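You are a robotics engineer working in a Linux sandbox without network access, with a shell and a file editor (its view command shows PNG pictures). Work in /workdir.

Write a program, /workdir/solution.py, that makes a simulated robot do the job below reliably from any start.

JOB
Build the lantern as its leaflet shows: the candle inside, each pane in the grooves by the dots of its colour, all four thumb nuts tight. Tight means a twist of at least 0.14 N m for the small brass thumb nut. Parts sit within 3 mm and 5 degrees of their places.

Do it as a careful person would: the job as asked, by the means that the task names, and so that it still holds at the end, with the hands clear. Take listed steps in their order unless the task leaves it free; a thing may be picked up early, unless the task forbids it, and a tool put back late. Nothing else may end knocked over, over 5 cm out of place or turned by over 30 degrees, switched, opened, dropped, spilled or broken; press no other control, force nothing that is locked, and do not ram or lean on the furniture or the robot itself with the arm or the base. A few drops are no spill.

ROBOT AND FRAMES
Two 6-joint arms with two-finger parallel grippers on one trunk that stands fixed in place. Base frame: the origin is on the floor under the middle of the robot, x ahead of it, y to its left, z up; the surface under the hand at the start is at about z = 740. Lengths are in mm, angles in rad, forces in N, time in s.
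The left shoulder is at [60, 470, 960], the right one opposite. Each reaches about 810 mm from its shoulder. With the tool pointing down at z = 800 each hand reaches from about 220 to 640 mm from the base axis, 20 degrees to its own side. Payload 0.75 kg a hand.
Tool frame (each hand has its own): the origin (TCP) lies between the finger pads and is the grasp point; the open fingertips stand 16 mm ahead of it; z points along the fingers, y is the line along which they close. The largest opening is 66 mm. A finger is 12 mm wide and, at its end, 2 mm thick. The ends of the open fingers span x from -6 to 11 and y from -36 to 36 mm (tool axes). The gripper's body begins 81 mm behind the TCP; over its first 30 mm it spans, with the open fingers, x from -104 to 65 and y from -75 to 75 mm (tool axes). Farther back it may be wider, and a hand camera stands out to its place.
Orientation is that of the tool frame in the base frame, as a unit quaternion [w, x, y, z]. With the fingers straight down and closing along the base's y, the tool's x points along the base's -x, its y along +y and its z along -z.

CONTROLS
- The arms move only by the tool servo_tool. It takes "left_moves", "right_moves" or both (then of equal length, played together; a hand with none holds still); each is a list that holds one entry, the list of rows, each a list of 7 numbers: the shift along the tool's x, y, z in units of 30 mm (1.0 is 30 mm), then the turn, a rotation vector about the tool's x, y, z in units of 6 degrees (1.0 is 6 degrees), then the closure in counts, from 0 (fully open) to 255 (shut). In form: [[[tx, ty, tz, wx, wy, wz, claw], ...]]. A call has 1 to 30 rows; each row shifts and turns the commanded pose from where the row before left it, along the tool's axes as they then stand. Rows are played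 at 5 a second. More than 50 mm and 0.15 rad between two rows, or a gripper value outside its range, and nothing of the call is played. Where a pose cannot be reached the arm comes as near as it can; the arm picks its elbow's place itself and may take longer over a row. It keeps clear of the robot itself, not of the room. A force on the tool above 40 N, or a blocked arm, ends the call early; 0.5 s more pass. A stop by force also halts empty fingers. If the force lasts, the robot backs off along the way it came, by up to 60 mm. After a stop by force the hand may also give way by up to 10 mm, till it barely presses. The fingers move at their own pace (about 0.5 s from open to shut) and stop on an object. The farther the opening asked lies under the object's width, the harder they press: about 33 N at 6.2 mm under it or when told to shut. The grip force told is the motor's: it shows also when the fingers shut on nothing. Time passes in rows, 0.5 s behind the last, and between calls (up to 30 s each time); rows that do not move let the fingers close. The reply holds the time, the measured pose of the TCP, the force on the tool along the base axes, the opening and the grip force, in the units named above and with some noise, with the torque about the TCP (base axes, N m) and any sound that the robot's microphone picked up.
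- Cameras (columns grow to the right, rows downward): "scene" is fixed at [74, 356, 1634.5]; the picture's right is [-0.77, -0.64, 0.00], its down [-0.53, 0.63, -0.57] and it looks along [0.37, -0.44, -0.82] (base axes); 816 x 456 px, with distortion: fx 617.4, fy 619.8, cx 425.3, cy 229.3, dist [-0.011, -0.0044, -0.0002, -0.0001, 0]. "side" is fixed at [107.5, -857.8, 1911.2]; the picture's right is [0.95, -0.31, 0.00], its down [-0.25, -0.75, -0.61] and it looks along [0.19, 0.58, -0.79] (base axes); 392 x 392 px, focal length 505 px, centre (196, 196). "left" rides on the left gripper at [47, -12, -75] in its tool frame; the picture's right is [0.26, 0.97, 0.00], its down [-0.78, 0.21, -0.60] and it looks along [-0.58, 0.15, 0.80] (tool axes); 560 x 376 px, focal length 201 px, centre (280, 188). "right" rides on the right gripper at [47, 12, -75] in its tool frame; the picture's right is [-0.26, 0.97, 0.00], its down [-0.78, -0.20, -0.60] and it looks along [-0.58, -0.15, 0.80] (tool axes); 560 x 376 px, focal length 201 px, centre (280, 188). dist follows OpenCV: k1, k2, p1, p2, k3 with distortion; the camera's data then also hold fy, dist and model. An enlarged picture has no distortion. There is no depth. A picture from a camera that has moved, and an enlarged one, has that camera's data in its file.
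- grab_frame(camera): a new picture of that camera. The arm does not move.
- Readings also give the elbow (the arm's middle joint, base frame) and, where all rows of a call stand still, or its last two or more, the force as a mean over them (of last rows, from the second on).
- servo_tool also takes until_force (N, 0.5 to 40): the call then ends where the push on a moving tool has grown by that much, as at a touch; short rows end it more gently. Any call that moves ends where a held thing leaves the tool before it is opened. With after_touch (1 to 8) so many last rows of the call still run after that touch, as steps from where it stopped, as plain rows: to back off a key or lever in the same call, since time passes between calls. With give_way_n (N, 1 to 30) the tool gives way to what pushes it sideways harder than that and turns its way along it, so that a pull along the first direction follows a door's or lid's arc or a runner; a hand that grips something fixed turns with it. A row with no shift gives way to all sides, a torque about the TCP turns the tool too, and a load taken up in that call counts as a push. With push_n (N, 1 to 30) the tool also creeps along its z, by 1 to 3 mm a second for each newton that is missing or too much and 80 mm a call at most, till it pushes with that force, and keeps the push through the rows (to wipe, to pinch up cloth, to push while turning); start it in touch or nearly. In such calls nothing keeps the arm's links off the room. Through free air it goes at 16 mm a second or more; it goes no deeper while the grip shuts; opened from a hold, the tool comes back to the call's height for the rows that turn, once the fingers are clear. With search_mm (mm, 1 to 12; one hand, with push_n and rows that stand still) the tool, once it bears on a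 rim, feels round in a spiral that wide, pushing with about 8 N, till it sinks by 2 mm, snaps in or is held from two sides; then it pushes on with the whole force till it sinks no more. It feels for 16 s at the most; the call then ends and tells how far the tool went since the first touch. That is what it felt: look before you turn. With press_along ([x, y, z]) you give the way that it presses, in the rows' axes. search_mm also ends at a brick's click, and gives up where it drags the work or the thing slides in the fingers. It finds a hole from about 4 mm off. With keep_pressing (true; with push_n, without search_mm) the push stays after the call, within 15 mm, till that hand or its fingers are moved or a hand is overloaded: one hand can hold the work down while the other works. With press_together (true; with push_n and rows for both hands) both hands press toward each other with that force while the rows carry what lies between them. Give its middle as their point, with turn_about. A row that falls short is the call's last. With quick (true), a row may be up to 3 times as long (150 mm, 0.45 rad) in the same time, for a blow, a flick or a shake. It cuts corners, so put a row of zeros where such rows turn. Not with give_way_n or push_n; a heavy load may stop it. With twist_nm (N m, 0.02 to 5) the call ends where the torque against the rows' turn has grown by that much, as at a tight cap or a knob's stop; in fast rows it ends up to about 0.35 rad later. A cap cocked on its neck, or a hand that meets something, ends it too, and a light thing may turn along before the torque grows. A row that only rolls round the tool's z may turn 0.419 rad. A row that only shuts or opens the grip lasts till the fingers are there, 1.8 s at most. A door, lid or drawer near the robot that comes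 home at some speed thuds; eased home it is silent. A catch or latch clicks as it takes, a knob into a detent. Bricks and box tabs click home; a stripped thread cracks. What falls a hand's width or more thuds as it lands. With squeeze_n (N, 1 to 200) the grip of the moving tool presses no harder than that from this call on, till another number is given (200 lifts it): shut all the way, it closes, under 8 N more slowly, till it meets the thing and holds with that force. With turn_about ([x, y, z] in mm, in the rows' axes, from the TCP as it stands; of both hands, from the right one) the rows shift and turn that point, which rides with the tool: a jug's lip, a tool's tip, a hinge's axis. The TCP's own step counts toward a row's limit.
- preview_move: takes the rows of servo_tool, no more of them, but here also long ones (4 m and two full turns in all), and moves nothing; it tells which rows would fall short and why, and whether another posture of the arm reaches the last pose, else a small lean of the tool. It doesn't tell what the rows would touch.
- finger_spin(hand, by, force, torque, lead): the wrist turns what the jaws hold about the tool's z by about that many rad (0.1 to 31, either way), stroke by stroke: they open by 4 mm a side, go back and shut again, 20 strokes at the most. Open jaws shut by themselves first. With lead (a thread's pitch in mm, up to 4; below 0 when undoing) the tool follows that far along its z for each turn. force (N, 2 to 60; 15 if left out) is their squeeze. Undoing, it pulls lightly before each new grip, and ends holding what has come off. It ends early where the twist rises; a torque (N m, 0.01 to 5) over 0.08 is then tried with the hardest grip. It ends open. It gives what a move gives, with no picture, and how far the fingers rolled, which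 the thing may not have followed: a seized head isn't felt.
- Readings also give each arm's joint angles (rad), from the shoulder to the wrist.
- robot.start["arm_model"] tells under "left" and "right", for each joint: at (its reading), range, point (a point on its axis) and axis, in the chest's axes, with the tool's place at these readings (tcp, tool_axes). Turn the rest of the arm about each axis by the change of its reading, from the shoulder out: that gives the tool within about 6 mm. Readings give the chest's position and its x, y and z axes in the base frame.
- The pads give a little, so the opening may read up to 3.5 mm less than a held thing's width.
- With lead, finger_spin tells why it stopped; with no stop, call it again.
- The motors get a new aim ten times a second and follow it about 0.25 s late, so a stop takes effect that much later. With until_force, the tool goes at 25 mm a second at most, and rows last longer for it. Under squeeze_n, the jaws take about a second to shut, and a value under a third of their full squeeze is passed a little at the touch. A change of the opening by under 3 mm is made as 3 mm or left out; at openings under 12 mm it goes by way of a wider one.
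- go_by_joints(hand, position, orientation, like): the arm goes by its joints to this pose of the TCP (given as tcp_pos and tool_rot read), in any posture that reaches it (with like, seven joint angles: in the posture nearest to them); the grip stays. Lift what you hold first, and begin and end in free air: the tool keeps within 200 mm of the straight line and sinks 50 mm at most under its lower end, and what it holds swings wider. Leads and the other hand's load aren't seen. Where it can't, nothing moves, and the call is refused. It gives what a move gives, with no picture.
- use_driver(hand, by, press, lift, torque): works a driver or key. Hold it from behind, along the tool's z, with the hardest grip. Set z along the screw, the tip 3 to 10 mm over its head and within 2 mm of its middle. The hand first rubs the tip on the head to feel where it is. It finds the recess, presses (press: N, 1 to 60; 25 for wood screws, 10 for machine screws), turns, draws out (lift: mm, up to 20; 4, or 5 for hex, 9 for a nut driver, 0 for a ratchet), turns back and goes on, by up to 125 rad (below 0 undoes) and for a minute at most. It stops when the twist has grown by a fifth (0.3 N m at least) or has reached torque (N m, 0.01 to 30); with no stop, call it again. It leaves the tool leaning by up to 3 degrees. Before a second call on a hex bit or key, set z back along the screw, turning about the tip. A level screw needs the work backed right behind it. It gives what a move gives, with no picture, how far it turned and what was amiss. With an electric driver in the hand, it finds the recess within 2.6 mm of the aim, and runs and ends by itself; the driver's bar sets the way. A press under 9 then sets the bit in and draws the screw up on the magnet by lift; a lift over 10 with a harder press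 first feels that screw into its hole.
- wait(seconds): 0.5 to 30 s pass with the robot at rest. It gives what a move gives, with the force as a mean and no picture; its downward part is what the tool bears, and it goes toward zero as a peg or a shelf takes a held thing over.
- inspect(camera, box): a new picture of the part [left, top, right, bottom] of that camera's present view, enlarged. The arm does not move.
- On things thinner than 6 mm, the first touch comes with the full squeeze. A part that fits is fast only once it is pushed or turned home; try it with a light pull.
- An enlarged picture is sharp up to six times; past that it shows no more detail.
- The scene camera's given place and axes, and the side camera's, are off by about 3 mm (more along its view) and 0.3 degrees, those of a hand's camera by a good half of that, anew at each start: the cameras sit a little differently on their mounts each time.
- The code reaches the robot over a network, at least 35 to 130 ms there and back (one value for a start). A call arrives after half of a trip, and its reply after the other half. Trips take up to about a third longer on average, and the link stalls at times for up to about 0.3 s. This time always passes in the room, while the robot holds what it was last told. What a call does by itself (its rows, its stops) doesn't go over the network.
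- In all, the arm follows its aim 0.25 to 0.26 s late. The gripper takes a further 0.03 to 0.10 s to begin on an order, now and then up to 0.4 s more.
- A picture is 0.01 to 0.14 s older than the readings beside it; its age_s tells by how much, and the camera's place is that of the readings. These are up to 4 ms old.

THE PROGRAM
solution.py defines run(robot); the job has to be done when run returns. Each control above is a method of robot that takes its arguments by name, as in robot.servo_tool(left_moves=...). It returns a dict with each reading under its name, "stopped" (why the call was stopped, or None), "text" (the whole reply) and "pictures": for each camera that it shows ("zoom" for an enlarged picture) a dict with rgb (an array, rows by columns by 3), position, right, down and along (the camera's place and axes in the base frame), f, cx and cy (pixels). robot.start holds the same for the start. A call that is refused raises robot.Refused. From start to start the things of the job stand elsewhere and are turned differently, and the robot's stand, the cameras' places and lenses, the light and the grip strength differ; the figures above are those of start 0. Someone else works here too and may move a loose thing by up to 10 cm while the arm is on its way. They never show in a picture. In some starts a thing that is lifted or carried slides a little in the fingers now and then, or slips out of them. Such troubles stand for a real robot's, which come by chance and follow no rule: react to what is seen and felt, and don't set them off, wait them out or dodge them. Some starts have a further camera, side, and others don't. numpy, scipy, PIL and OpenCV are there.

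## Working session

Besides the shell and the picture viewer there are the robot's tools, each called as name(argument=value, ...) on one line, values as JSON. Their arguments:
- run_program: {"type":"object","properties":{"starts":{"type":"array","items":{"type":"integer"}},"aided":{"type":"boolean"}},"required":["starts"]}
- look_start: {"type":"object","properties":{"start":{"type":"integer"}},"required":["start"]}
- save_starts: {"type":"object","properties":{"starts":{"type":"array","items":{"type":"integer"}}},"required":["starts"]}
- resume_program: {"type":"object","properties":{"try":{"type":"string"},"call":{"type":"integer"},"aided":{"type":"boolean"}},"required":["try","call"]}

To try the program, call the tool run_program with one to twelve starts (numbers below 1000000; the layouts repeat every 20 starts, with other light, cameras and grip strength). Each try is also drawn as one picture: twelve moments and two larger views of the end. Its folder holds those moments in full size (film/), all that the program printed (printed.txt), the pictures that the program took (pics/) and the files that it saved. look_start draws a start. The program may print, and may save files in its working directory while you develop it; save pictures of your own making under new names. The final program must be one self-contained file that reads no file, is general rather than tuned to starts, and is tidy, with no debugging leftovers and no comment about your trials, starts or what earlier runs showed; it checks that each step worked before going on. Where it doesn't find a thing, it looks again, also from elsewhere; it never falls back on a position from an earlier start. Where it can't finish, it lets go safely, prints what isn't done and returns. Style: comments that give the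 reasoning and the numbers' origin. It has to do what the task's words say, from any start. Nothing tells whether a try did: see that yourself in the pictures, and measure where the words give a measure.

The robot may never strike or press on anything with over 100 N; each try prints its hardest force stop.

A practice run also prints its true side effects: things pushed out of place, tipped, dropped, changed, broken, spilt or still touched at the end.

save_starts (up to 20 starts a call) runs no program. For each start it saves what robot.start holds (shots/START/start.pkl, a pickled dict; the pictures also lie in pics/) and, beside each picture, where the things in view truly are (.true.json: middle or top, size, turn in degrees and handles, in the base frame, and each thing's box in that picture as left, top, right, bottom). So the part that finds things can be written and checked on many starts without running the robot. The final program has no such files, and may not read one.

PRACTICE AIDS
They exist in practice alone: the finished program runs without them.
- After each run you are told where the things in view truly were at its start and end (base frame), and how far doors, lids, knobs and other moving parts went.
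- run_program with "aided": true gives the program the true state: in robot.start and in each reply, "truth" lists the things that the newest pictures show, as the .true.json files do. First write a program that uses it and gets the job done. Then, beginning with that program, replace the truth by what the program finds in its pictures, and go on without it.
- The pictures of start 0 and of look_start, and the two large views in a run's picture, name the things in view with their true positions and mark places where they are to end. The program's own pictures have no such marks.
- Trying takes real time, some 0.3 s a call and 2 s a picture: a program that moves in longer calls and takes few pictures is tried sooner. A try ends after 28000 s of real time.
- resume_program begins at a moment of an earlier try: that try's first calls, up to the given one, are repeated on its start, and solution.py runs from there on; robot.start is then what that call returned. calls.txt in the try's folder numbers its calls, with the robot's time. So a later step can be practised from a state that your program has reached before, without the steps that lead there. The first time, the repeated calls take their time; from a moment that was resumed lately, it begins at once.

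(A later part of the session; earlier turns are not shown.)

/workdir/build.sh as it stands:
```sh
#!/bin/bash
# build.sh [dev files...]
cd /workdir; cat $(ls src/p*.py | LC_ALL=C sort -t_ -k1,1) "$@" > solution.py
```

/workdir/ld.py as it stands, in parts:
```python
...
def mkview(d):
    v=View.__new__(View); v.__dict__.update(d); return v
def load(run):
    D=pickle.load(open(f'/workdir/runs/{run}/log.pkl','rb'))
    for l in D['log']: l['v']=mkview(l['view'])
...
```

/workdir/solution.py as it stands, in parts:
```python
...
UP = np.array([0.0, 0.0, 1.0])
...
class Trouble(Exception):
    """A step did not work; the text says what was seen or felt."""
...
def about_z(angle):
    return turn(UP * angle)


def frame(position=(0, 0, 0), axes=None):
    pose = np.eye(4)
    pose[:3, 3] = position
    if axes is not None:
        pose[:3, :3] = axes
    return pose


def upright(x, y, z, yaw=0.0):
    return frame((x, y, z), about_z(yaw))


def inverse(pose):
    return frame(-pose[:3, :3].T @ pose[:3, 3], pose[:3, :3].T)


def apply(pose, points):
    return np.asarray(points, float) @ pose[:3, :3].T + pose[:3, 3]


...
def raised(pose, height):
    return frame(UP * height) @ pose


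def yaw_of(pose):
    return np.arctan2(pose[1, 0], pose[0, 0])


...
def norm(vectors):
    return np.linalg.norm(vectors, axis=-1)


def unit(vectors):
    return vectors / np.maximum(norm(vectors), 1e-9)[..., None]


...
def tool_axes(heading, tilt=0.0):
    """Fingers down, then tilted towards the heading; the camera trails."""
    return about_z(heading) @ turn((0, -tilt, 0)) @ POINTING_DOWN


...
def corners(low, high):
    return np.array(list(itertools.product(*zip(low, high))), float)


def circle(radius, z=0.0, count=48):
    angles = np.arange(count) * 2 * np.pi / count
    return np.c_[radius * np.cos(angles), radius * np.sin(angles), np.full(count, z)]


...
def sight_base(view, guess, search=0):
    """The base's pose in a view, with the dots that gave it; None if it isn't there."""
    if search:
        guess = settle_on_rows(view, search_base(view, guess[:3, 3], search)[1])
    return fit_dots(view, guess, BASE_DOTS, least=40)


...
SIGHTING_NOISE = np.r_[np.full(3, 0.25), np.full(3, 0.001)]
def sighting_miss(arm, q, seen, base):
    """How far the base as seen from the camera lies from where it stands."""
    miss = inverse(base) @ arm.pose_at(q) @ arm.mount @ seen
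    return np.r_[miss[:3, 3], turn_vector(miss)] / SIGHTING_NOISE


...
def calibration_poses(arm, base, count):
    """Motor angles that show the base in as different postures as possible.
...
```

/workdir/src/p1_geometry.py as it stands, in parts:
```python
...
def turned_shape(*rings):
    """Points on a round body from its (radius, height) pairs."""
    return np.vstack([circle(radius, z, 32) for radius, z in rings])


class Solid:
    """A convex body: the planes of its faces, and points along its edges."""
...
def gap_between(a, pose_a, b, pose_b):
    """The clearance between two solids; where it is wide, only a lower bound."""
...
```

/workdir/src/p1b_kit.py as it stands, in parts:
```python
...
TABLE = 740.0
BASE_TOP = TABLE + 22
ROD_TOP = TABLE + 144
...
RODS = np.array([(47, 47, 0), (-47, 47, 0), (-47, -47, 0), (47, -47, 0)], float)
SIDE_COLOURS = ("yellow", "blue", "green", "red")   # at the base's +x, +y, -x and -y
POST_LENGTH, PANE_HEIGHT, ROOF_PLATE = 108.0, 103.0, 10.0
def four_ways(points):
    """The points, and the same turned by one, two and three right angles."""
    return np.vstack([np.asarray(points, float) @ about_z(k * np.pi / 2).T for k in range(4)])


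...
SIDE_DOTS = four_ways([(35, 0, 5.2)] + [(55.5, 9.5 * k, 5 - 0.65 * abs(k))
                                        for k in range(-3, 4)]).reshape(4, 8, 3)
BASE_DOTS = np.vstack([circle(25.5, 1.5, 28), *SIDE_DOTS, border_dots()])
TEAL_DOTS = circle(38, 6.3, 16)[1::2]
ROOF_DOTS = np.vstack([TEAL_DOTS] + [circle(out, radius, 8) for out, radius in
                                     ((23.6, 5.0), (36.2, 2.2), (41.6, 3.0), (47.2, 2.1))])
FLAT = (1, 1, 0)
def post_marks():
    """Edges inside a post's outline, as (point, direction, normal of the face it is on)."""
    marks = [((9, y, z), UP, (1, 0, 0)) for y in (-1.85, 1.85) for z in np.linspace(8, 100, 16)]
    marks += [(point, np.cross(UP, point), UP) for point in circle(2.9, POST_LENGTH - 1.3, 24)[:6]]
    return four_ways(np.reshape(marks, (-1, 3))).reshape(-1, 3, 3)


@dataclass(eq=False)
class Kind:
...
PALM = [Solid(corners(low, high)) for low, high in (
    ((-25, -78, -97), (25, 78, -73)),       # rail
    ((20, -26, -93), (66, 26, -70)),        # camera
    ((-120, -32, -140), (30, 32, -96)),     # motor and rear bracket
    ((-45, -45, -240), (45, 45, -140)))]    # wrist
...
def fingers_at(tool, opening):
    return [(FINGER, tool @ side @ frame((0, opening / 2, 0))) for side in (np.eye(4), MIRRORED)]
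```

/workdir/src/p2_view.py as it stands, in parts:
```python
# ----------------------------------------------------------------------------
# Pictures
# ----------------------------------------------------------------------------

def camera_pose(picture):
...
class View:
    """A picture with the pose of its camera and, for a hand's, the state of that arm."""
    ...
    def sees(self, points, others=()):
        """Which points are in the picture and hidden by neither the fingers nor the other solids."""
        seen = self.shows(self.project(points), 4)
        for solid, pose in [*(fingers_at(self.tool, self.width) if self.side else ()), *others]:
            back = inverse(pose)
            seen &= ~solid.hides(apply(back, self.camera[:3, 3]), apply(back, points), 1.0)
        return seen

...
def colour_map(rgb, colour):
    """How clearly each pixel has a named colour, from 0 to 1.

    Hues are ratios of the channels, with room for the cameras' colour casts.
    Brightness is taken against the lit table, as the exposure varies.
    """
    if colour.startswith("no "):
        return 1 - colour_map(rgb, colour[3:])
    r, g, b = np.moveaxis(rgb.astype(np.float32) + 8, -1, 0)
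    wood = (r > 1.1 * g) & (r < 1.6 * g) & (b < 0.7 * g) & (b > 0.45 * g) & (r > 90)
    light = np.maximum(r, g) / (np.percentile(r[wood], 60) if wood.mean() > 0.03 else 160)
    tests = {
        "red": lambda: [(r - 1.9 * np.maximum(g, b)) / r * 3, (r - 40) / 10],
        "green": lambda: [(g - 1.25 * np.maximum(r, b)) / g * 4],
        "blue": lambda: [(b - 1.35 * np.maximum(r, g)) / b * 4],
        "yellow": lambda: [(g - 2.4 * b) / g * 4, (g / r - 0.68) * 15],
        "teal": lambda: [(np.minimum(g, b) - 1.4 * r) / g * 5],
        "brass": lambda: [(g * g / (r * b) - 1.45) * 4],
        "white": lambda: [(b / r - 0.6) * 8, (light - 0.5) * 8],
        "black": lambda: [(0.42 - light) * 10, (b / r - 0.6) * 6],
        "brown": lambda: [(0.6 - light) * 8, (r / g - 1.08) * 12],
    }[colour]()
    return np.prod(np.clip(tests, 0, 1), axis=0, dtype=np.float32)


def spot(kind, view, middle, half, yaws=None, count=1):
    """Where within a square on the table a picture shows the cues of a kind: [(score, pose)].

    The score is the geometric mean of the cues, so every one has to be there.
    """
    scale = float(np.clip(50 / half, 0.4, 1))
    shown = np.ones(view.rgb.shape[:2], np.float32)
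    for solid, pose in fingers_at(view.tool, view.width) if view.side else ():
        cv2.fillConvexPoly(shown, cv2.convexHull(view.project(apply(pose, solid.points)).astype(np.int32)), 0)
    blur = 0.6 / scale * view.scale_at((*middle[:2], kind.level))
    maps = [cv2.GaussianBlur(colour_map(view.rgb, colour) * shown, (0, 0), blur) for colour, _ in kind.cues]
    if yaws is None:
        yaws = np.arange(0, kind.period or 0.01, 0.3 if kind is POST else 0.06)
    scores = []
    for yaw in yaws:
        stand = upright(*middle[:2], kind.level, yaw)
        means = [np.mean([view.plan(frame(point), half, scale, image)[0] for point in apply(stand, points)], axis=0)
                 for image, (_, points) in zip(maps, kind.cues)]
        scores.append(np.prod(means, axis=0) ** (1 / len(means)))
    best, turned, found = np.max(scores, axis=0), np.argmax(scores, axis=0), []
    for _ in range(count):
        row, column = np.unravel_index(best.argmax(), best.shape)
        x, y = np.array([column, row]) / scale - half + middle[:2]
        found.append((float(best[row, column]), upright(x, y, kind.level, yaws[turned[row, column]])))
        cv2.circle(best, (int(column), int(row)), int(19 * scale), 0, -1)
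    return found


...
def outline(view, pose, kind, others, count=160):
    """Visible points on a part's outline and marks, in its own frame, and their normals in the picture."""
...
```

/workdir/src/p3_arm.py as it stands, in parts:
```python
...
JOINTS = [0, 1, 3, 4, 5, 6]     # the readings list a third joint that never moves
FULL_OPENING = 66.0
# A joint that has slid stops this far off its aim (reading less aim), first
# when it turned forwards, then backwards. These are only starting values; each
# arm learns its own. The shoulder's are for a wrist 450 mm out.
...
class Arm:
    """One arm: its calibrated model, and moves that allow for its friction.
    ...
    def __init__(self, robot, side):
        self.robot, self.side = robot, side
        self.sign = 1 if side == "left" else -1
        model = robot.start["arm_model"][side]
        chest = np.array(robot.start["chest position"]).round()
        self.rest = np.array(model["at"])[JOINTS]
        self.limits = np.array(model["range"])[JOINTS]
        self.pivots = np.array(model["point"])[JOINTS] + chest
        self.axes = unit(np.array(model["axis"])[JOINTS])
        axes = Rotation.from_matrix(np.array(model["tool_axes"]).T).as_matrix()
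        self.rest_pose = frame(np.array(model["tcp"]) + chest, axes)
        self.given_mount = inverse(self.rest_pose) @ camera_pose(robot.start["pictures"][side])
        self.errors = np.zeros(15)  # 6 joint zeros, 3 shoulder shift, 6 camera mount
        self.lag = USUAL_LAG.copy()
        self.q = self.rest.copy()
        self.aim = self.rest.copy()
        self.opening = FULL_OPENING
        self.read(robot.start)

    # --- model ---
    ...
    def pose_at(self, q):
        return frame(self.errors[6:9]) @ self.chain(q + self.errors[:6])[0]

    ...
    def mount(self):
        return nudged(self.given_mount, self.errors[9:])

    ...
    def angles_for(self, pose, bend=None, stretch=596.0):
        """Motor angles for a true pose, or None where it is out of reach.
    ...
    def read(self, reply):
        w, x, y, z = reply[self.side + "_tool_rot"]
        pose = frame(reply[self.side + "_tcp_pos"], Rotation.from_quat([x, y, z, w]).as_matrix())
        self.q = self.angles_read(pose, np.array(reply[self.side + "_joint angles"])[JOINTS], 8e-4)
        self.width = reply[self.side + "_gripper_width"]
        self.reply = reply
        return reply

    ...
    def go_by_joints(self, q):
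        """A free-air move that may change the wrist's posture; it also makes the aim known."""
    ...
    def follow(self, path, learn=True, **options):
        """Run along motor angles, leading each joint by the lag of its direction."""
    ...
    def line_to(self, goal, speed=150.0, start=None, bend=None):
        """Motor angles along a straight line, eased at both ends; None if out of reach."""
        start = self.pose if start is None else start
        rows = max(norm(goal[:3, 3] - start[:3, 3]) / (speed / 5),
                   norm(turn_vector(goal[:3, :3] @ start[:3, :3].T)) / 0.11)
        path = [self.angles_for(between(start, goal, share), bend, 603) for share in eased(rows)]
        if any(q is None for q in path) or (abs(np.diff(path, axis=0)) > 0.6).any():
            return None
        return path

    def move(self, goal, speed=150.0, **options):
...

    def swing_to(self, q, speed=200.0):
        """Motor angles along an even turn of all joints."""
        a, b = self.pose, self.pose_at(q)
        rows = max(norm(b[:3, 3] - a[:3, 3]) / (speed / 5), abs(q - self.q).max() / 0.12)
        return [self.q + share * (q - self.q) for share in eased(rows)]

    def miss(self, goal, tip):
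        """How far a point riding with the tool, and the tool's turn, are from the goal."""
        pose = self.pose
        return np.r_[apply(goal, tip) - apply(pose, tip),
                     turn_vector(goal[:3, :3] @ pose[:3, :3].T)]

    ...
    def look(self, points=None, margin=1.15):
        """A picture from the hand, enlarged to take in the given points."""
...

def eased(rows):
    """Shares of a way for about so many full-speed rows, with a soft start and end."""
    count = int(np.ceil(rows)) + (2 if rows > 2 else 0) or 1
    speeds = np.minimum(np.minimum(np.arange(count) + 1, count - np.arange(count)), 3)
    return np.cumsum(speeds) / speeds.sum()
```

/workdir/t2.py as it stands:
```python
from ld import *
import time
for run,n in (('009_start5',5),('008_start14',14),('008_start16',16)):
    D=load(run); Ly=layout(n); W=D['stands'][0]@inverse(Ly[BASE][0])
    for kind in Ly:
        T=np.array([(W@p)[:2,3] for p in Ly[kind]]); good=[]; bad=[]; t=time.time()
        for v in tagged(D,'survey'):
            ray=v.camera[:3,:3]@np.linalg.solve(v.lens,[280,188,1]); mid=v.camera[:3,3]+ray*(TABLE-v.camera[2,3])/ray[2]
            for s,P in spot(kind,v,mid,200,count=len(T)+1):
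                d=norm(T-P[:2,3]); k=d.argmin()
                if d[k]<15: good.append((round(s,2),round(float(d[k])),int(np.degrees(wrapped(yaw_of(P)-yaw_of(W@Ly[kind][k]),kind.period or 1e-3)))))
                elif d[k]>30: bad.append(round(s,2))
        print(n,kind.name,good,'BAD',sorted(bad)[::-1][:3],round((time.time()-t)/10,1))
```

View /workdir/v/a.png

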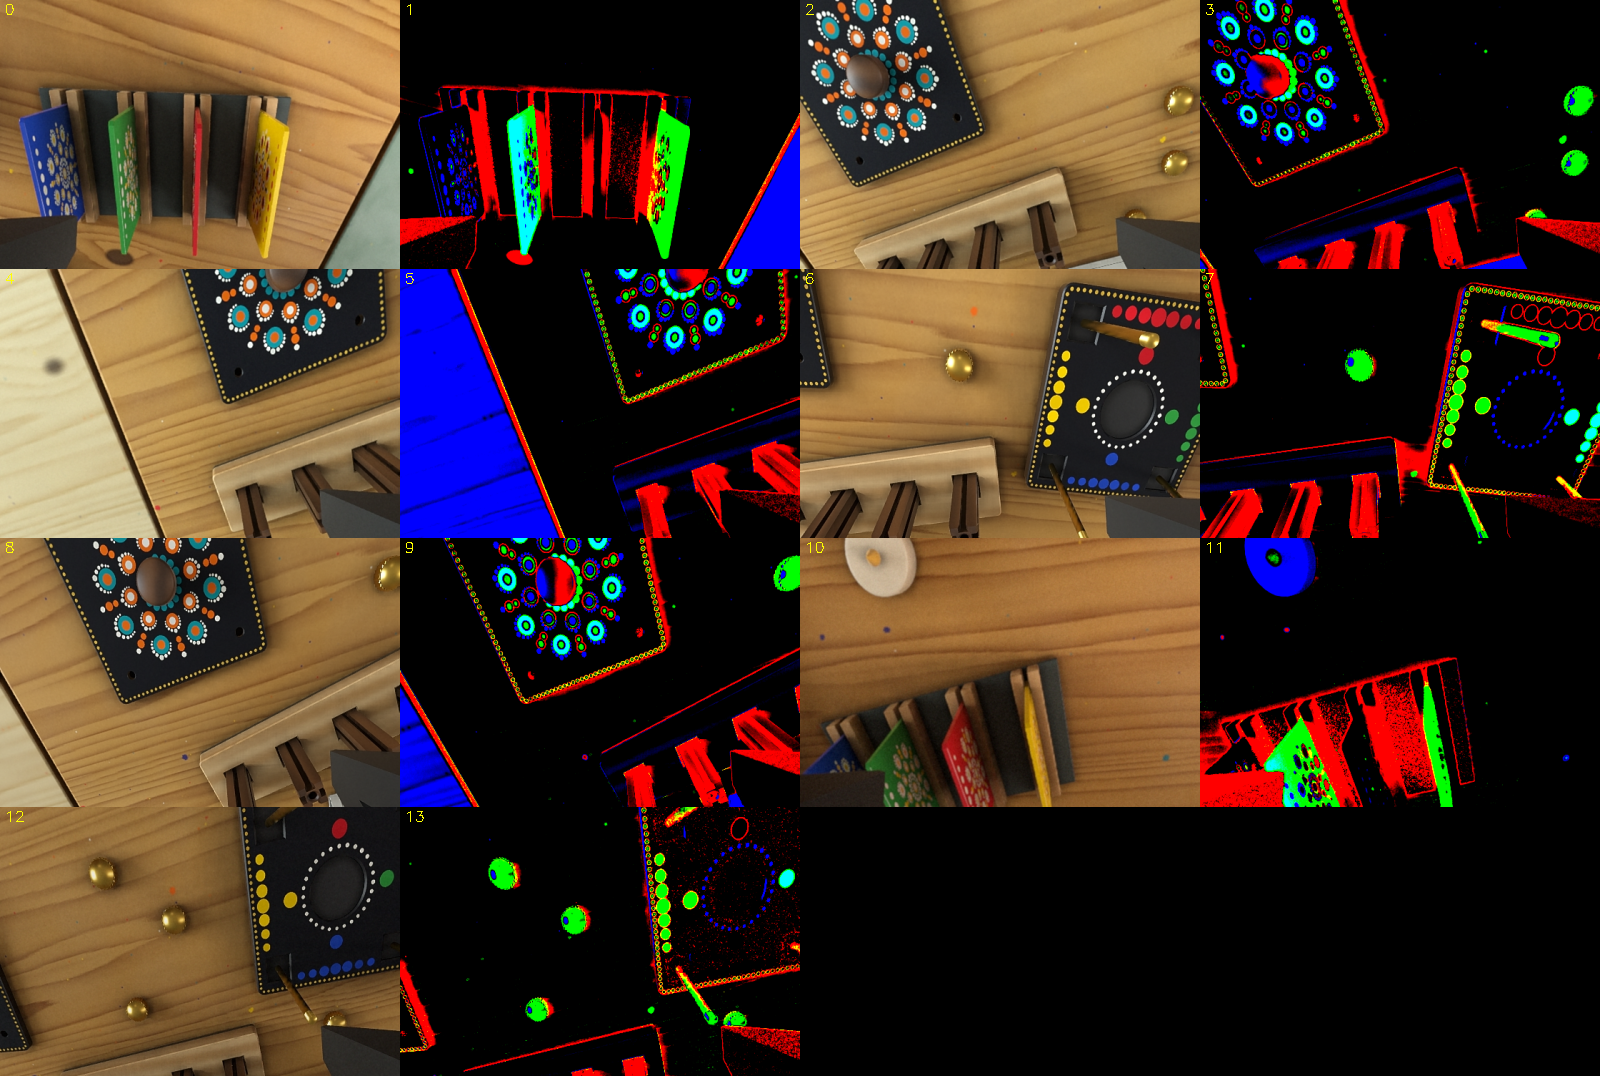

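```bash
cd /workdir && python3 - <<'E'
p='src/p2_view.py'; s=open(p).read()
s=s.replace('''    if colour.startswith("no "):
        return 1 - colour_map(rgb, colour[3:])
''','')
s=s.replace('''"brass": lambda: [(g * g / (r * b) - 1.45) * 4],''','''"brass": lambda: [(g * g / (r * b) - 1.45) * 4, (r / g - 0.85) * 10],''')
s=s.replace('''"white": lambda: [(b / r - 0.6) * 8, (light - 0.5) * 8],''','''"white": lambda: [(b / np.maximum(r, g) - 0.6) * 8, (light - 0.5) * 8],''')
s=s.replace('''    maps = [cv2.GaussianBlur(colour_map(view.rgb, colour) * shown, (0, 0), blur) for colour, _ in kind.cues]
''','''    maps = []
    for colour, _ in kind.cues:
        there = colour_map(view.rgb, colour.split()[-1])
        maps.append(cv2.GaussianBlur((1 - there if colour.startswith("no ") else there) * shown, (0, 0), blur))
''')
s=s.replace('''        scores.append(np.prod(means, axis=0) ** (1 / len(means)))''','''        scores.append(np.prod(means, axis=0))''')
s=s.replace("The score is the geometric mean of the cues, so every one has to be there.","The score is the product of the cues' shares, so every cue has to be there.")
open(p,'w').write(s)

p='src/p1b_kit.py'; s=open(p).read()
a=s.index('@dataclass'); b=s.index('# ----------------------------------------------------------------------------\n# The gripper')
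s=s[:a]+'''def block(x, y, bottom, top, at=(0, 0, 0)):
    """A box of the given half widths."""
    return Solid(corners((-x, -y, bottom), (x, y, top)) + at)


def drum(radius, bottom, top):
    return Solid(np.vstack([circle(radius * 1.04, z, 12) for z in (bottom, top)]))


@dataclass(eq=False)
class Kind:
    """A kind of part. It is measured by its painted dots if it has them, else by its outline."""
    name: str
    count: int
    level: float            # height of its frame's origin as it is laid out
    period: float           # the turn after which it looks the same; 0 if it is round
    shape: np.ndarray       # points whose hull is its outline
    solids: list            # what the hands keep clear of
    cues: list              # colours, each with points of the part that show it
    width: float = 0.0      # where it is gripped
    holder: Solid = None    # the piece of holder that it stands in
    dots: np.ndarray = None
    marks: np.ndarray = None


def pane_kind(colour):
    return Kind(
        f"{colour} pane", 1, TABLE + 6, np.pi, width=3.0,
        shape=np.vstack([corners((-41, -1.5, 2.5), (41, 1.5, 100.5)),
                         corners((-39.5, -1.2, 0), (39.5, 1.2, PANE_HEIGHT))]),
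        solids=[block(41, 1.5, 0, PANE_HEIGHT)], holder=block(50, 25, -6, 20),
        cues=[(colour, [(x, 0, 100) for x in range(-38, 39, 19)]),
              (colour, [(x, 0, z) for x in (-37, 37) for z in (50, 70, 88)]),
              ("no " + colour, [(x, 0, 110) for x in range(-44, 45, 22)] + [(-47, 0, 100), (47, 0, 100)])])


PANES = {colour: pane_kind(colour) for colour in SIDE_COLOURS}
# The frames of the base and the roof lie in their painted faces, all others at the part's foot.
BASE = Kind(
    "base", 1, BASE_TOP, 2 * np.pi, width=5.0, dots=BASE_DOTS,
    shape=corners((-66, -66, -22), (66, 66, 0)),
    solids=[block(66, 66, -22, 0)] + [block(2.5, 2.5, 0, ROD_TOP - BASE_TOP, rod) for rod in RODS],
    cues=[*zip(SIDE_COLOURS, SIDE_DOTS * FLAT), ("black", four_ways([(10, 10, 0), (38, 22, 0)]))])
ROOF = Kind(
    "roof", 1, TABLE + ROOF_PLATE, np.pi / 2, width=24.0, dots=ROOF_DOTS,
    shape=corners((-66, -66, -ROOF_PLATE), (66, 66, 0)),
    solids=[block(66, 66, -ROOF_PLATE, 0), drum(12, 0, 28)],
    cues=[("teal", np.vstack([TEAL_DOTS * 0.88, TEAL_DOTS * 1.12]) * FLAT),
          ("black", four_ways([(56, 56, 0), (56, 38, 0), (38, 56, 0)]))])
POST = Kind(
    "post", 4, TABLE + 6, np.pi / 2, width=18.0, marks=post_marks(),
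    shape=np.vstack([corners((-9, -9, 2.5), (9, 9, 105.5)), corners((-8.3, -8.3, 0), (8.3, 8.3, POST_LENGTH))]),
    solids=[block(9, 9, 0, POST_LENGTH)], holder=block(30, 30, -6, 20),
    cues=[("brown", four_ways([(6, 6, 106)])), ("brown", four_ways([(6, 6, 26), (6, 6, 66)])),
          ("no brown", four_ways([(15, 9, 112), (15, -9, 112)])), ("no brown", four_ways([(17, 12, 21), (17, -12, 21)]))])
NUT = Kind(
    "nut", 4, TABLE, 0, width=20.0,
    shape=turned_shape((9.9, 0), (9.9, 10.7), (7.5, 13.3), (4.5, 15.2), (1, 16)),
    solids=[drum(10, 0, 16)],
    cues=[("brass", np.vstack([circle(7, 8, 8), circle(3, 8, 4)])), *[("no brass", circle(17, 8, 12))] * 2])
CANDLE = Kind(
    "candle", 1, TABLE, 0, width=38.0,
    shape=turned_shape((19, 0), (19, 22.3), (18.3, 23)),
    solids=[drum(19, 0, 23), block(4, 4, 23, 42)],
    cues=[("white", circle(15, 22, 12)), *[("no white", circle(31, 14, 12))] * 2])
# Of the leaflet only the foot's line is looked for. The sheet leans back by more than 15 degrees.
LEAFLET = Kind(
    "leaflet", 1, TABLE, 2 * np.pi, shape=None,
    solids=[Solid(np.vstack([corners((0, -350, 0), (200, 350, 0)), corners((75, -350, 280), (200, 350, 280))]))],
    cues=[("white", [(2, y, 5) for y in range(-120, 121, 20)]),
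          ("no white", [(-5, y, 0) for y in range(-120, 121, 20)]),
          ("white", [(x, y, 2.5 * x) for x in (15, 30) for y in (-100, 0, 100)])])


'''+s[b:]
open(p,'w').write(s)

p='src/p3_arm.py'; s=open(p).read()
a=s.index('    def swing_to('); b=s.index('    def miss(')
s=s[:a]+'''    def swing(self, a, b, speed=220.0):
        """Motor angles along an even turn of all joints."""
        way = norm(self.pose_at(b)[:3, 3] - self.pose_at(a)[:3, 3])
        rows = max(way / (speed / 5), abs(b - a)[:5].max() / 0.12, abs(b - a)[5] / 0.135)
        return [a + share * (b - a) for share in eased(rows)]

    def swing_to(self, q):
        self.follow(self.swing(self.q, q) + [q])

    def column(self, pose, top, bend):
        """Motor angles from a pose up to a height, drawn in where the arm is too short."""
        path, rise = [], top - pose[2, 3]
        for share in [0, *eased(rise / 32)] if rise > 1 else [0]:
            step = raised(pose, share * rise)
            wrist = apply(step, (0, 0, -WRIST_TO_TCP)) - self.shoulder
            too_far = max(norm(wrist[:2]) - np.sqrt(599 ** 2 - wrist[2] ** 2), 0)
            path.append(self.angles_for(frame(-unit(wrist * FLAT) * too_far) @ step, bend, 603))
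        return path if is_smooth(path) else None

'''+s[b:]
s=s.replace('''        if any(q is None for q in path) or (abs(np.diff(path, axis=0)) > 0.6).any():
            return None
        return path
''','''        return path if is_smooth(path) else None
''')
s=s.replace("FULL_OPENING = 66.0\n","FULL_OPENING = 66.0\nWRIST_TO_TCP = 200.0\n")
s=s.replace("        self.opening = FULL_OPENING\n","        self.opening = FULL_OPENING\n        self.thing = None           # what it holds\n")
s=s.replace('''def eased(rows):''','''def is_smooth(path):
    return all(q is not None for q in path) and not (abs(np.diff(path, axis=0)) > 0.6).any()


def eased(rows):''')
open(p,'w').write(s)
E
cat > src/p5_bench.py <<'E'
# ----------------------------------------------------------------------------
# The bench: where things are, and how the hands get round them
# ----------------------------------------------------------------------------

class Thing:
    """A part with its pose as last seen; while a hand has it, held is its pose in the tool's frame."""

    def __init__(self, kind, pose):
        self.kind, self.pose, self.first_seen = kind, pose, pose
        self.held = None
        self.fitted = False

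    @property
    def place(self):
        return self.pose[:3, 3]


def clearance(parts, obstacles):
    return min((gap_between(*part, *obstacle) for part in parts for obstacle in obstacles), default=99)


def gripper_at(tool, opening):
    return [(solid, tool) for solid in PALM] + fingers_at(tool, opening)


def solids_at(kind, pose):
    return [(solid, pose) for solid in kind.solids]


def lowest(parts):
    return min(apply(pose, solid.points)[:, 2].min() for solid, pose in parts)


class Bench:
    def __init__(self, robot):
        self.robot = robot
        self.left, self.right = self.arms = Arm(robot, "left"), Arm(robot, "right")
        self.things = []

    def all_of(self, kind):
        return [thing for thing in self.things if thing.kind is kind]

    @property
    def base(self):
        return self.all_of(BASE)[0]

    def obstacles(self, but=()):
        solids = [(thing.kind.holder, thing.first_seen) for thing in self.things if thing.kind.holder]
        for thing in self.things:
            if thing not in but and thing.held is None:
                solids += solids_at(thing.kind, thing.pose)
        return solids

    def hand_at(self, arm, tool):
        """The gripper and its load."""
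        load = solids_at(arm.thing.kind, tool @ arm.thing.held) if arm.thing else []
        return gripper_at(tool, arm.width) + load

    # --- getting about ---

    def rest_pose(self, arm, bend=1):
        """Out of the way in front of the shoulder; with the wrist bent up, the fingers point ahead."""
        if bend > 0:
            return frame((290, arm.sign * 420, 1020), tool_axes(-arm.sign * 0.3))
        return frame((470, arm.sign * 290, 1030), tool_axes(-arm.sign * 0.4, 1.36))

    def park(self, arm):
        bend = np.sign(arm.q[4])
        self.travel(arm, self.rest_pose(arm, bend), bend)

    def route(self, arm, goal, bend):
        """Up, across and down, with the way across as low as is clear by 15 mm; None if there is none.

        Nothing on the table overhangs, so the upright legs are free if their ends are.
        """
        other = self.left if arm is self.right else self.right
        obstacles = self.obstacles() + self.hand_at(other, other.pose)
        for top in np.arange(max(arm.pose[2, 3], goal[2, 3]), 1160, 20):
            up, down = arm.column(arm.pose, top, bend), arm.column(goal, top, bend)
            if up and down:
                across = arm.swing(up[-1], down[-1])
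                hands = (self.hand_at(arm, arm.pose_at(q)) for q in up[-1:] + across)
                if all(lowest(hand) > TABLE + 20 and clearance(hand, obstacles) > 15 for hand in hands):
                    return up[1:] + across + down[-2::-1] + down[:1]
        return None

    def travel(self, arm, goal, bend=1):
        if np.sign(arm.q[4]) != bend:
            self.park(arm)
            arm.go_by_joints(arm.angles_for(self.rest_pose(arm, bend), bend))
        path = self.route(arm, goal, bend)
        if path is None:
            raise Trouble(f"the {arm.side} hand has no free way to {goal[:3, 3].round()}")
        arm.follow(path)

    def lookout(self, arm, target, height=1110, heading=0.0, back=40):
        """Take the camera to the given height, as nearly over the target as the arm gets.

        The fingers leave a band from -7 to 31 degrees off the tool's axis free; the target goes in its middle.
        """
        ahead = about_z(heading)[:, 0]
        eye = np.array([*(target - back * ahead)[:2], height])
        for _ in range(20):
            axes = tool_axes(heading, np.arctan2((target - eye) @ ahead, height - target[2]) - 0.21)
            pose = frame(eye - axes @ arm.mount[:3, 3], axes)
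            if (arm.angles_for(pose, 1, 590) is not None
                    and clearance(self.hand_at(arm, pose), self.obstacles()) > 25):
                return self.travel(arm, pose)
            eye -= 20 * unit((eye - arm.shoulder) * FLAT)
        raise Trouble(f"the {arm.side} hand can't get a view of {target.round()}")

    # --- finding things ---

    def measure(self, arm, kind, guess, half=14):
        """Enlarge the picture round a standing part: its pose, or None if it isn't there."""
        view = arm.look(np.vstack([apply(guess, kind.shape) + half * shift for shift in circle(1, 0, 4)]), 1.05)
        yaws = yaw_of(guess) + np.arange(-2, 3) * 0.05 if kind.period > 2 else None
        score, rough = spot(kind, view, guess[:3, 3], half, yaws)[0]
        if score < CUE_SCORE:
            return None
        if kind.dots is not None:
            found = fit_dots(view, rough, kind.dots, least=15)
            return found and upright(*found[0][:2, 3], kind.level, yaw_of(found[0]))
        others = [(solid, pose) for solid, pose in self.obstacles()
                  if solid is kind.holder or solid not in kind.solids or norm(pose[:2, 3] - rough[:2, 3]) > 17]
        if kind.holder:
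            others.append((kind.holder, rough))
        turns = {0: 0, np.pi / 2: 0.25}.get(kind.period, 0.05)
        pose, share = fit_outline(view, rough, kind, (3, 3, 0.3, 0, 0, turns), others=others)
        return upright(*pose[:2, 3], kind.level, yaw_of(pose)) if share > OUTLINE_SHARE else None

    def search(self, arm, target, kinds, half=150):
        """From where the hand is, add the parts of these kinds that are missing and stand round the target."""
        view = arm.look(target + corners((-half, -half * 1.3, 0), (half, half * 1.3, 0)), 0.8)
        for kind in kinds:
            if len(self.all_of(kind)) == kind.count:
                continue
            if kind is LEAFLET:
                score, pose = spot(kind, view, target, half, np.arange(-0.5, 0.5, 0.03))[0]
                self.things += [Thing(kind, pose)] * (score > 0.55)
                continue
            for score, guess in spot(kind, view, target, half, count=kind.count + 1):
                middle = apply(guess, [kind.shape.mean(axis=0)])
                if (score > CUE_SCORE and len(self.all_of(kind)) < kind.count
                        and view.sees(middle, self.obstacles())[0]):
                    pose = self.measure(arm, kind, guess)
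                    if pose is not None and all(norm(t.place - pose[:3, 3]) > 15 for t in self.all_of(kind)):
                        self.things.append(Thing(kind, pose))

    def missing(self):
        return [kind for kind in KINDS if len(self.all_of(kind)) < kind.count]

    def survey(self):
        """Look over the table round the base till every part is known, a second time from other sides."""
        middle = self.base.place * FLAT + UP * (TABLE + 30)
        for heading, shift, back in ((0, 0, 60), (0.5, 110, 140)):
            for arm, sideways in ((self.right, (-140, -360)), (self.left, (80, 300))):
                rows = [(y, x) for k, y in enumerate(sideways) for x in (-110, 20, 150)[::1 - 2 * k]]
                for y, x in rows:
                    if self.missing():
                        target = middle + (x, y + arm.sign * shift, 0)
                        # The hand stays this side of the base, as the leaflet stands behind it.
                        self.lookout(arm, target, heading=-arm.sign * heading, back=max(back, x + 20))
                        self.search(arm, target, KINDS)
                self.park(arm)
            if not self.missing():
                return
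        raise Trouble("not found: " + ", ".join(kind.name for kind in self.missing()))


E
python3 - <<'E'
p='/workdir/src/p1b_kit.py'; s=open(p).read()
s=s.replace('''

# ----------------------------------------------------------------------------
# The gripper''','''KINDS = [ROOF, *PANES.values(), POST, CANDLE, NUT, LEAFLET]     # what is looked for beside the base
# Parts in plain view score about twice these; chance patterns rarely pass both.
CUE_SCORE, OUTLINE_SHARE = 0.25, 0.5


# ----------------------------------------------------------------------------
# The gripper''',1); open(p,'w').write(s)
E
cat > src/p7_job.py <<'E'
# ----------------------------------------------------------------------------
# The job
# ----------------------------------------------------------------------------

class Job(Bench):
    def __init__(self, robot):
        super().__init__(robot)
        self.sightings, self.stands = [], []

    def note_sighting(self, arm, view, pose):
        self.sightings.append((arm, view.q, inverse(view.camera) @ pose, len(self.stands) - 1))

    def find_base(self):
        """Look along the table with either hand till a closer look confirms the base's dots."""
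        for x, out in ((330, 120), (260, 250), (380, 330)):
            for arm in (self.right, self.left):
                arm.swing_to(arm.angles_for(frame((x, arm.sign * out, 1030), tool_axes(0, 0.25)), 1))
                middle = np.array([x + 110, arm.sign * (out - 110), BASE_TOP])
                view = arm.look(middle + corners((-130, -260, 0), (130, 260, 0)), 1.0)
                guess = spot(BASE, view, middle, 240)[0][1]
                view = arm.look(apply(guess, RODS * 1.4), 1.4)
                found = sight_base(view, guess, 20)
                if found:
                    self.stands = [upright(*found[0][:2, 3], BASE_TOP, yaw_of(found[0]))]
                    self.note_sighting(arm, view, found[0])
                    return
                self.park(arm)
        raise Trouble("the lantern's base wasn't found")

    def calibrate(self):
        for arm in self.arms:
            arm.go_by_joints(arm.angles_for(self.rest_pose(arm), 1))
        self.find_base()
        first = self.sightings[0][0]
        for arm in sorted(self.arms, key=lambda arm: arm is not first):
            seen = 0
            for q in calibration_poses(arm, self.stands[0], 7):
                arm.swing_to(q)
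                view = arm.look(apply(self.stands[0], RODS * 1.4), 1.15 if seen > 1 else 1.6)
                found = sight_base(view, self.stands[0]) if seen > 1 else None
                found = found or sight_base(view, self.stands[0], 50)
                if found:
                    seen += 1
                    self.note_sighting(arm, view, found[0])
                    self.stands = calibrate(self.arms, self.sightings, self.stands)
            self.park(arm)
        self.things.append(Thing(BASE, self.stands[0]))


E
cat > src/dev.py <<'E'
# ---- dev only ----
import pickle, time, traceback
np.set_printoptions(precision=2, suppress=True, linewidth=220)
LOG=[]; TAG=['']; NOTE=open('note.txt','w'); ROB=[None]; CALLS=[0]
def note(*a): print(f'[{CALLS[0]}|{len(LOG)-1}]',*a,file=NOTE,flush=True)
_look=Arm.look
def look_logged(self,*a,**k):
    v=_look(self,*a,**k); d=dict(v.__dict__); d['rgb']=cv2.imencode('.png',d['rgb'])[1]
    LOG.append(dict(tag=TAG[0],view=d,mount=self.mount,clock=self.reply['clock'],call=CALLS[0])); return v
Arm.look=look_logged
_spot,_fo,_fd=spot,fit_outline,fit_dots
def spot(kind,view,middle,half,*a,**k):
    r=_spot(kind,view,middle,half,*a,**k)
    if r[0][0]>.1: LOG[-1].setdefault('spots',[]).append((kind.name,half,r))
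    return r
def fit_outline(view,pose,kind,spread,pivot=None,others=()):
    r=_fo(view,pose,kind,spread,pivot,others); LOG[-1].setdefault('fits',[]).append((kind.name,pose,spread,pivot,r)); return r
def fit_dots(view,pose,dots,*a,**k):
    r=_fd(view,pose,dots,*a,**k); LOG[-1].setdefault('dots',[]).append((len(dots),pose,r)); return r
class Counting:
    def __init__(s,r): s.r=r; s.start=r.start; s.Refused=r.Refused; s.truth={}
    def __getattr__(s,n):
        f=getattr(s.r,n)
        def g(**k):
            CALLS[0]+=1; r=f(**k)
            if r.get('truth'): s.truth=r['truth']
            if n=='finger_spin' or r.get('stopped') or 'sound' in r['text'].lower() or 'heard' in r['text'].lower(): note(n,[l for l in r['text'].split('\n') if not l.startswith(('left_','right_','chest','clock'))])
            return r
        return g
def dump(b,**k):
    pickle.dump(dict(log=LOG,errors={a.side:a.errors for a in b.arms},stands=b.stands,truth=b.robot.start.get('truth'),things=[(t.kind.name,t.pose) for t in b.things],**k),open('log.pkl','wb'))
E
cat > src/e5.py <<'E'
def run(robot):
    b=Job(Counting(robot))
    try:
        TAG[0]='cal'; b.calibrate()
        print('res',np.abs([sighting_miss(a,q,s,b.stands[k])*SIGHTING_NOISE*[1,1,1,57,57,57] for a,q,s,k in b.sightings]).max(0),len(b.sightings),b.right.reply['clock'])
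        TAG[0]='survey'; b.survey(); print(b.right.reply['clock'],len(LOG))
    except Trouble as e: print(e)
    finally: dump(b)
E
python3 - <<'E'
p='/workdir/ld.py'; s=open(p).read()
s=s.replace("    v=View.__new__(View); v.__dict__.update(d); return v","    v=View.__new__(View); v.__dict__.update(d)\n    if v.rgb.ndim<3: v.rgb=cv2.imdecode(v.rgb,1)\n    return v"); open(p,'w').write(s)
E
./build.sh src/dev.py src/e5.py; python3 -m pyflakes solution.py 2>/dev/null | head; python3 -c "
from ld import *
class R: start=pickle.load(open('shots/5/start.pkl','rb'))
b=Job(R)
for a in b.arms:
    for bend in (1,-1): print(a.angles_for(b.rest_pose(a,bend),bend))
"; python3 t2.py 2>&1 | grep -v '^16' | cut -c1-200
```

```text
[ 0.21 -0.4   2.1   0.    1.44 -0.09]
[ 0.42 -0.12  2.39  0.05 -0.49 -0.04]
[ 0.21 -0.4   2.1   0.    1.44 -0.09]
[ 0.42 -0.12  2.39  0.05 -0.49 -0.04]
5 base [(0.62, 2, 0), (0.05, 2, 0)] BAD [0.0, 0.0, 0.0] 1.1
5 post [(0.17, 4, -4)] BAD [0.51, 0.35, 0.32] 0.1
5 red pane [(0.39, 3, 0)] BAD [0.17, 0.14, 0.13] 0.2
5 yellow pane [(0.49, 2, 0)] BAD [0.16, 0.1, 0.09] 0.2
5 blue pane [(0.15, 14, 0)] BAD [0.18, 0.13, 0.07] 0.2
5 green pane [(0.63, 1, 0)] BAD [0.16, 0.13, 0.1] 0.2
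5 candle [(0.78, 6, 0), (1.0, 1, 0)] BAD [0.4, 0.37, 0.35] 0.0
5 roof [(0.37, 2, 0), (0.3, 3, -2), (0.45, 3, -2), (0.23, 2, 0)] BAD [0.07, 0.07, 0.06] 0.2
5 nut [(0.87, 3, 0), (0.89, 1, 0), (0.87, 0, 0), (0.59, 1, 0), (0.54, 7, 0), (0.87, 2, 0), (0.82, 4, 0), (0.85, 1, 0)] BAD [0.51, 0.51, 0.5] 0.0
14 base [(0.67, 2, 0), (0.42, 1, 0)] BAD [0.0, 0.0, 0.0] 1.0
14 post [(0.24, 14, -34), (0.14, 1, 4)] BAD [0.36, 0.3, 0.3] 0.1
14 red pane [(0.48, 1, 1)] BAD [0.18, 0.18, 0.16] 0.2
14 yellow pane [(0.47, 1, 1)] BAD [0.07, 0.07, 0.07] 0.2
14 blue pane [(0.33, 2, 1), (0.29, 3, 1)] BAD [0.07, 0.05, 0.0] 0.2
14 green pane [(0.61, 3, 1)] BAD [0.08, 0.08, 0.07] 0.2
14 candle [(1.0, 1, 0), (0.99, 2, 0)] BAD [0.34, 0.34, 0.33] 0.0
14 roof [(0.1, 2, 2), (0.33, 2, 2), (0.47, 1, 0), (0.12, 2, 0), (0.05, 1, 0)] BAD [0.08, 0.07, 0.06] 0.2
14 nut [(0.25, 12, 0), (0.89, 3, 0), (0.87, 3, 0), (0.86, 1, 0), (0.57, 4, 0), (0.91, 2, 0), (0.42, 3, 0), (0.86, 1, 0), (0.67, 3, 0)] BAD [0.5, 0.49, 0.47] 0.0
```

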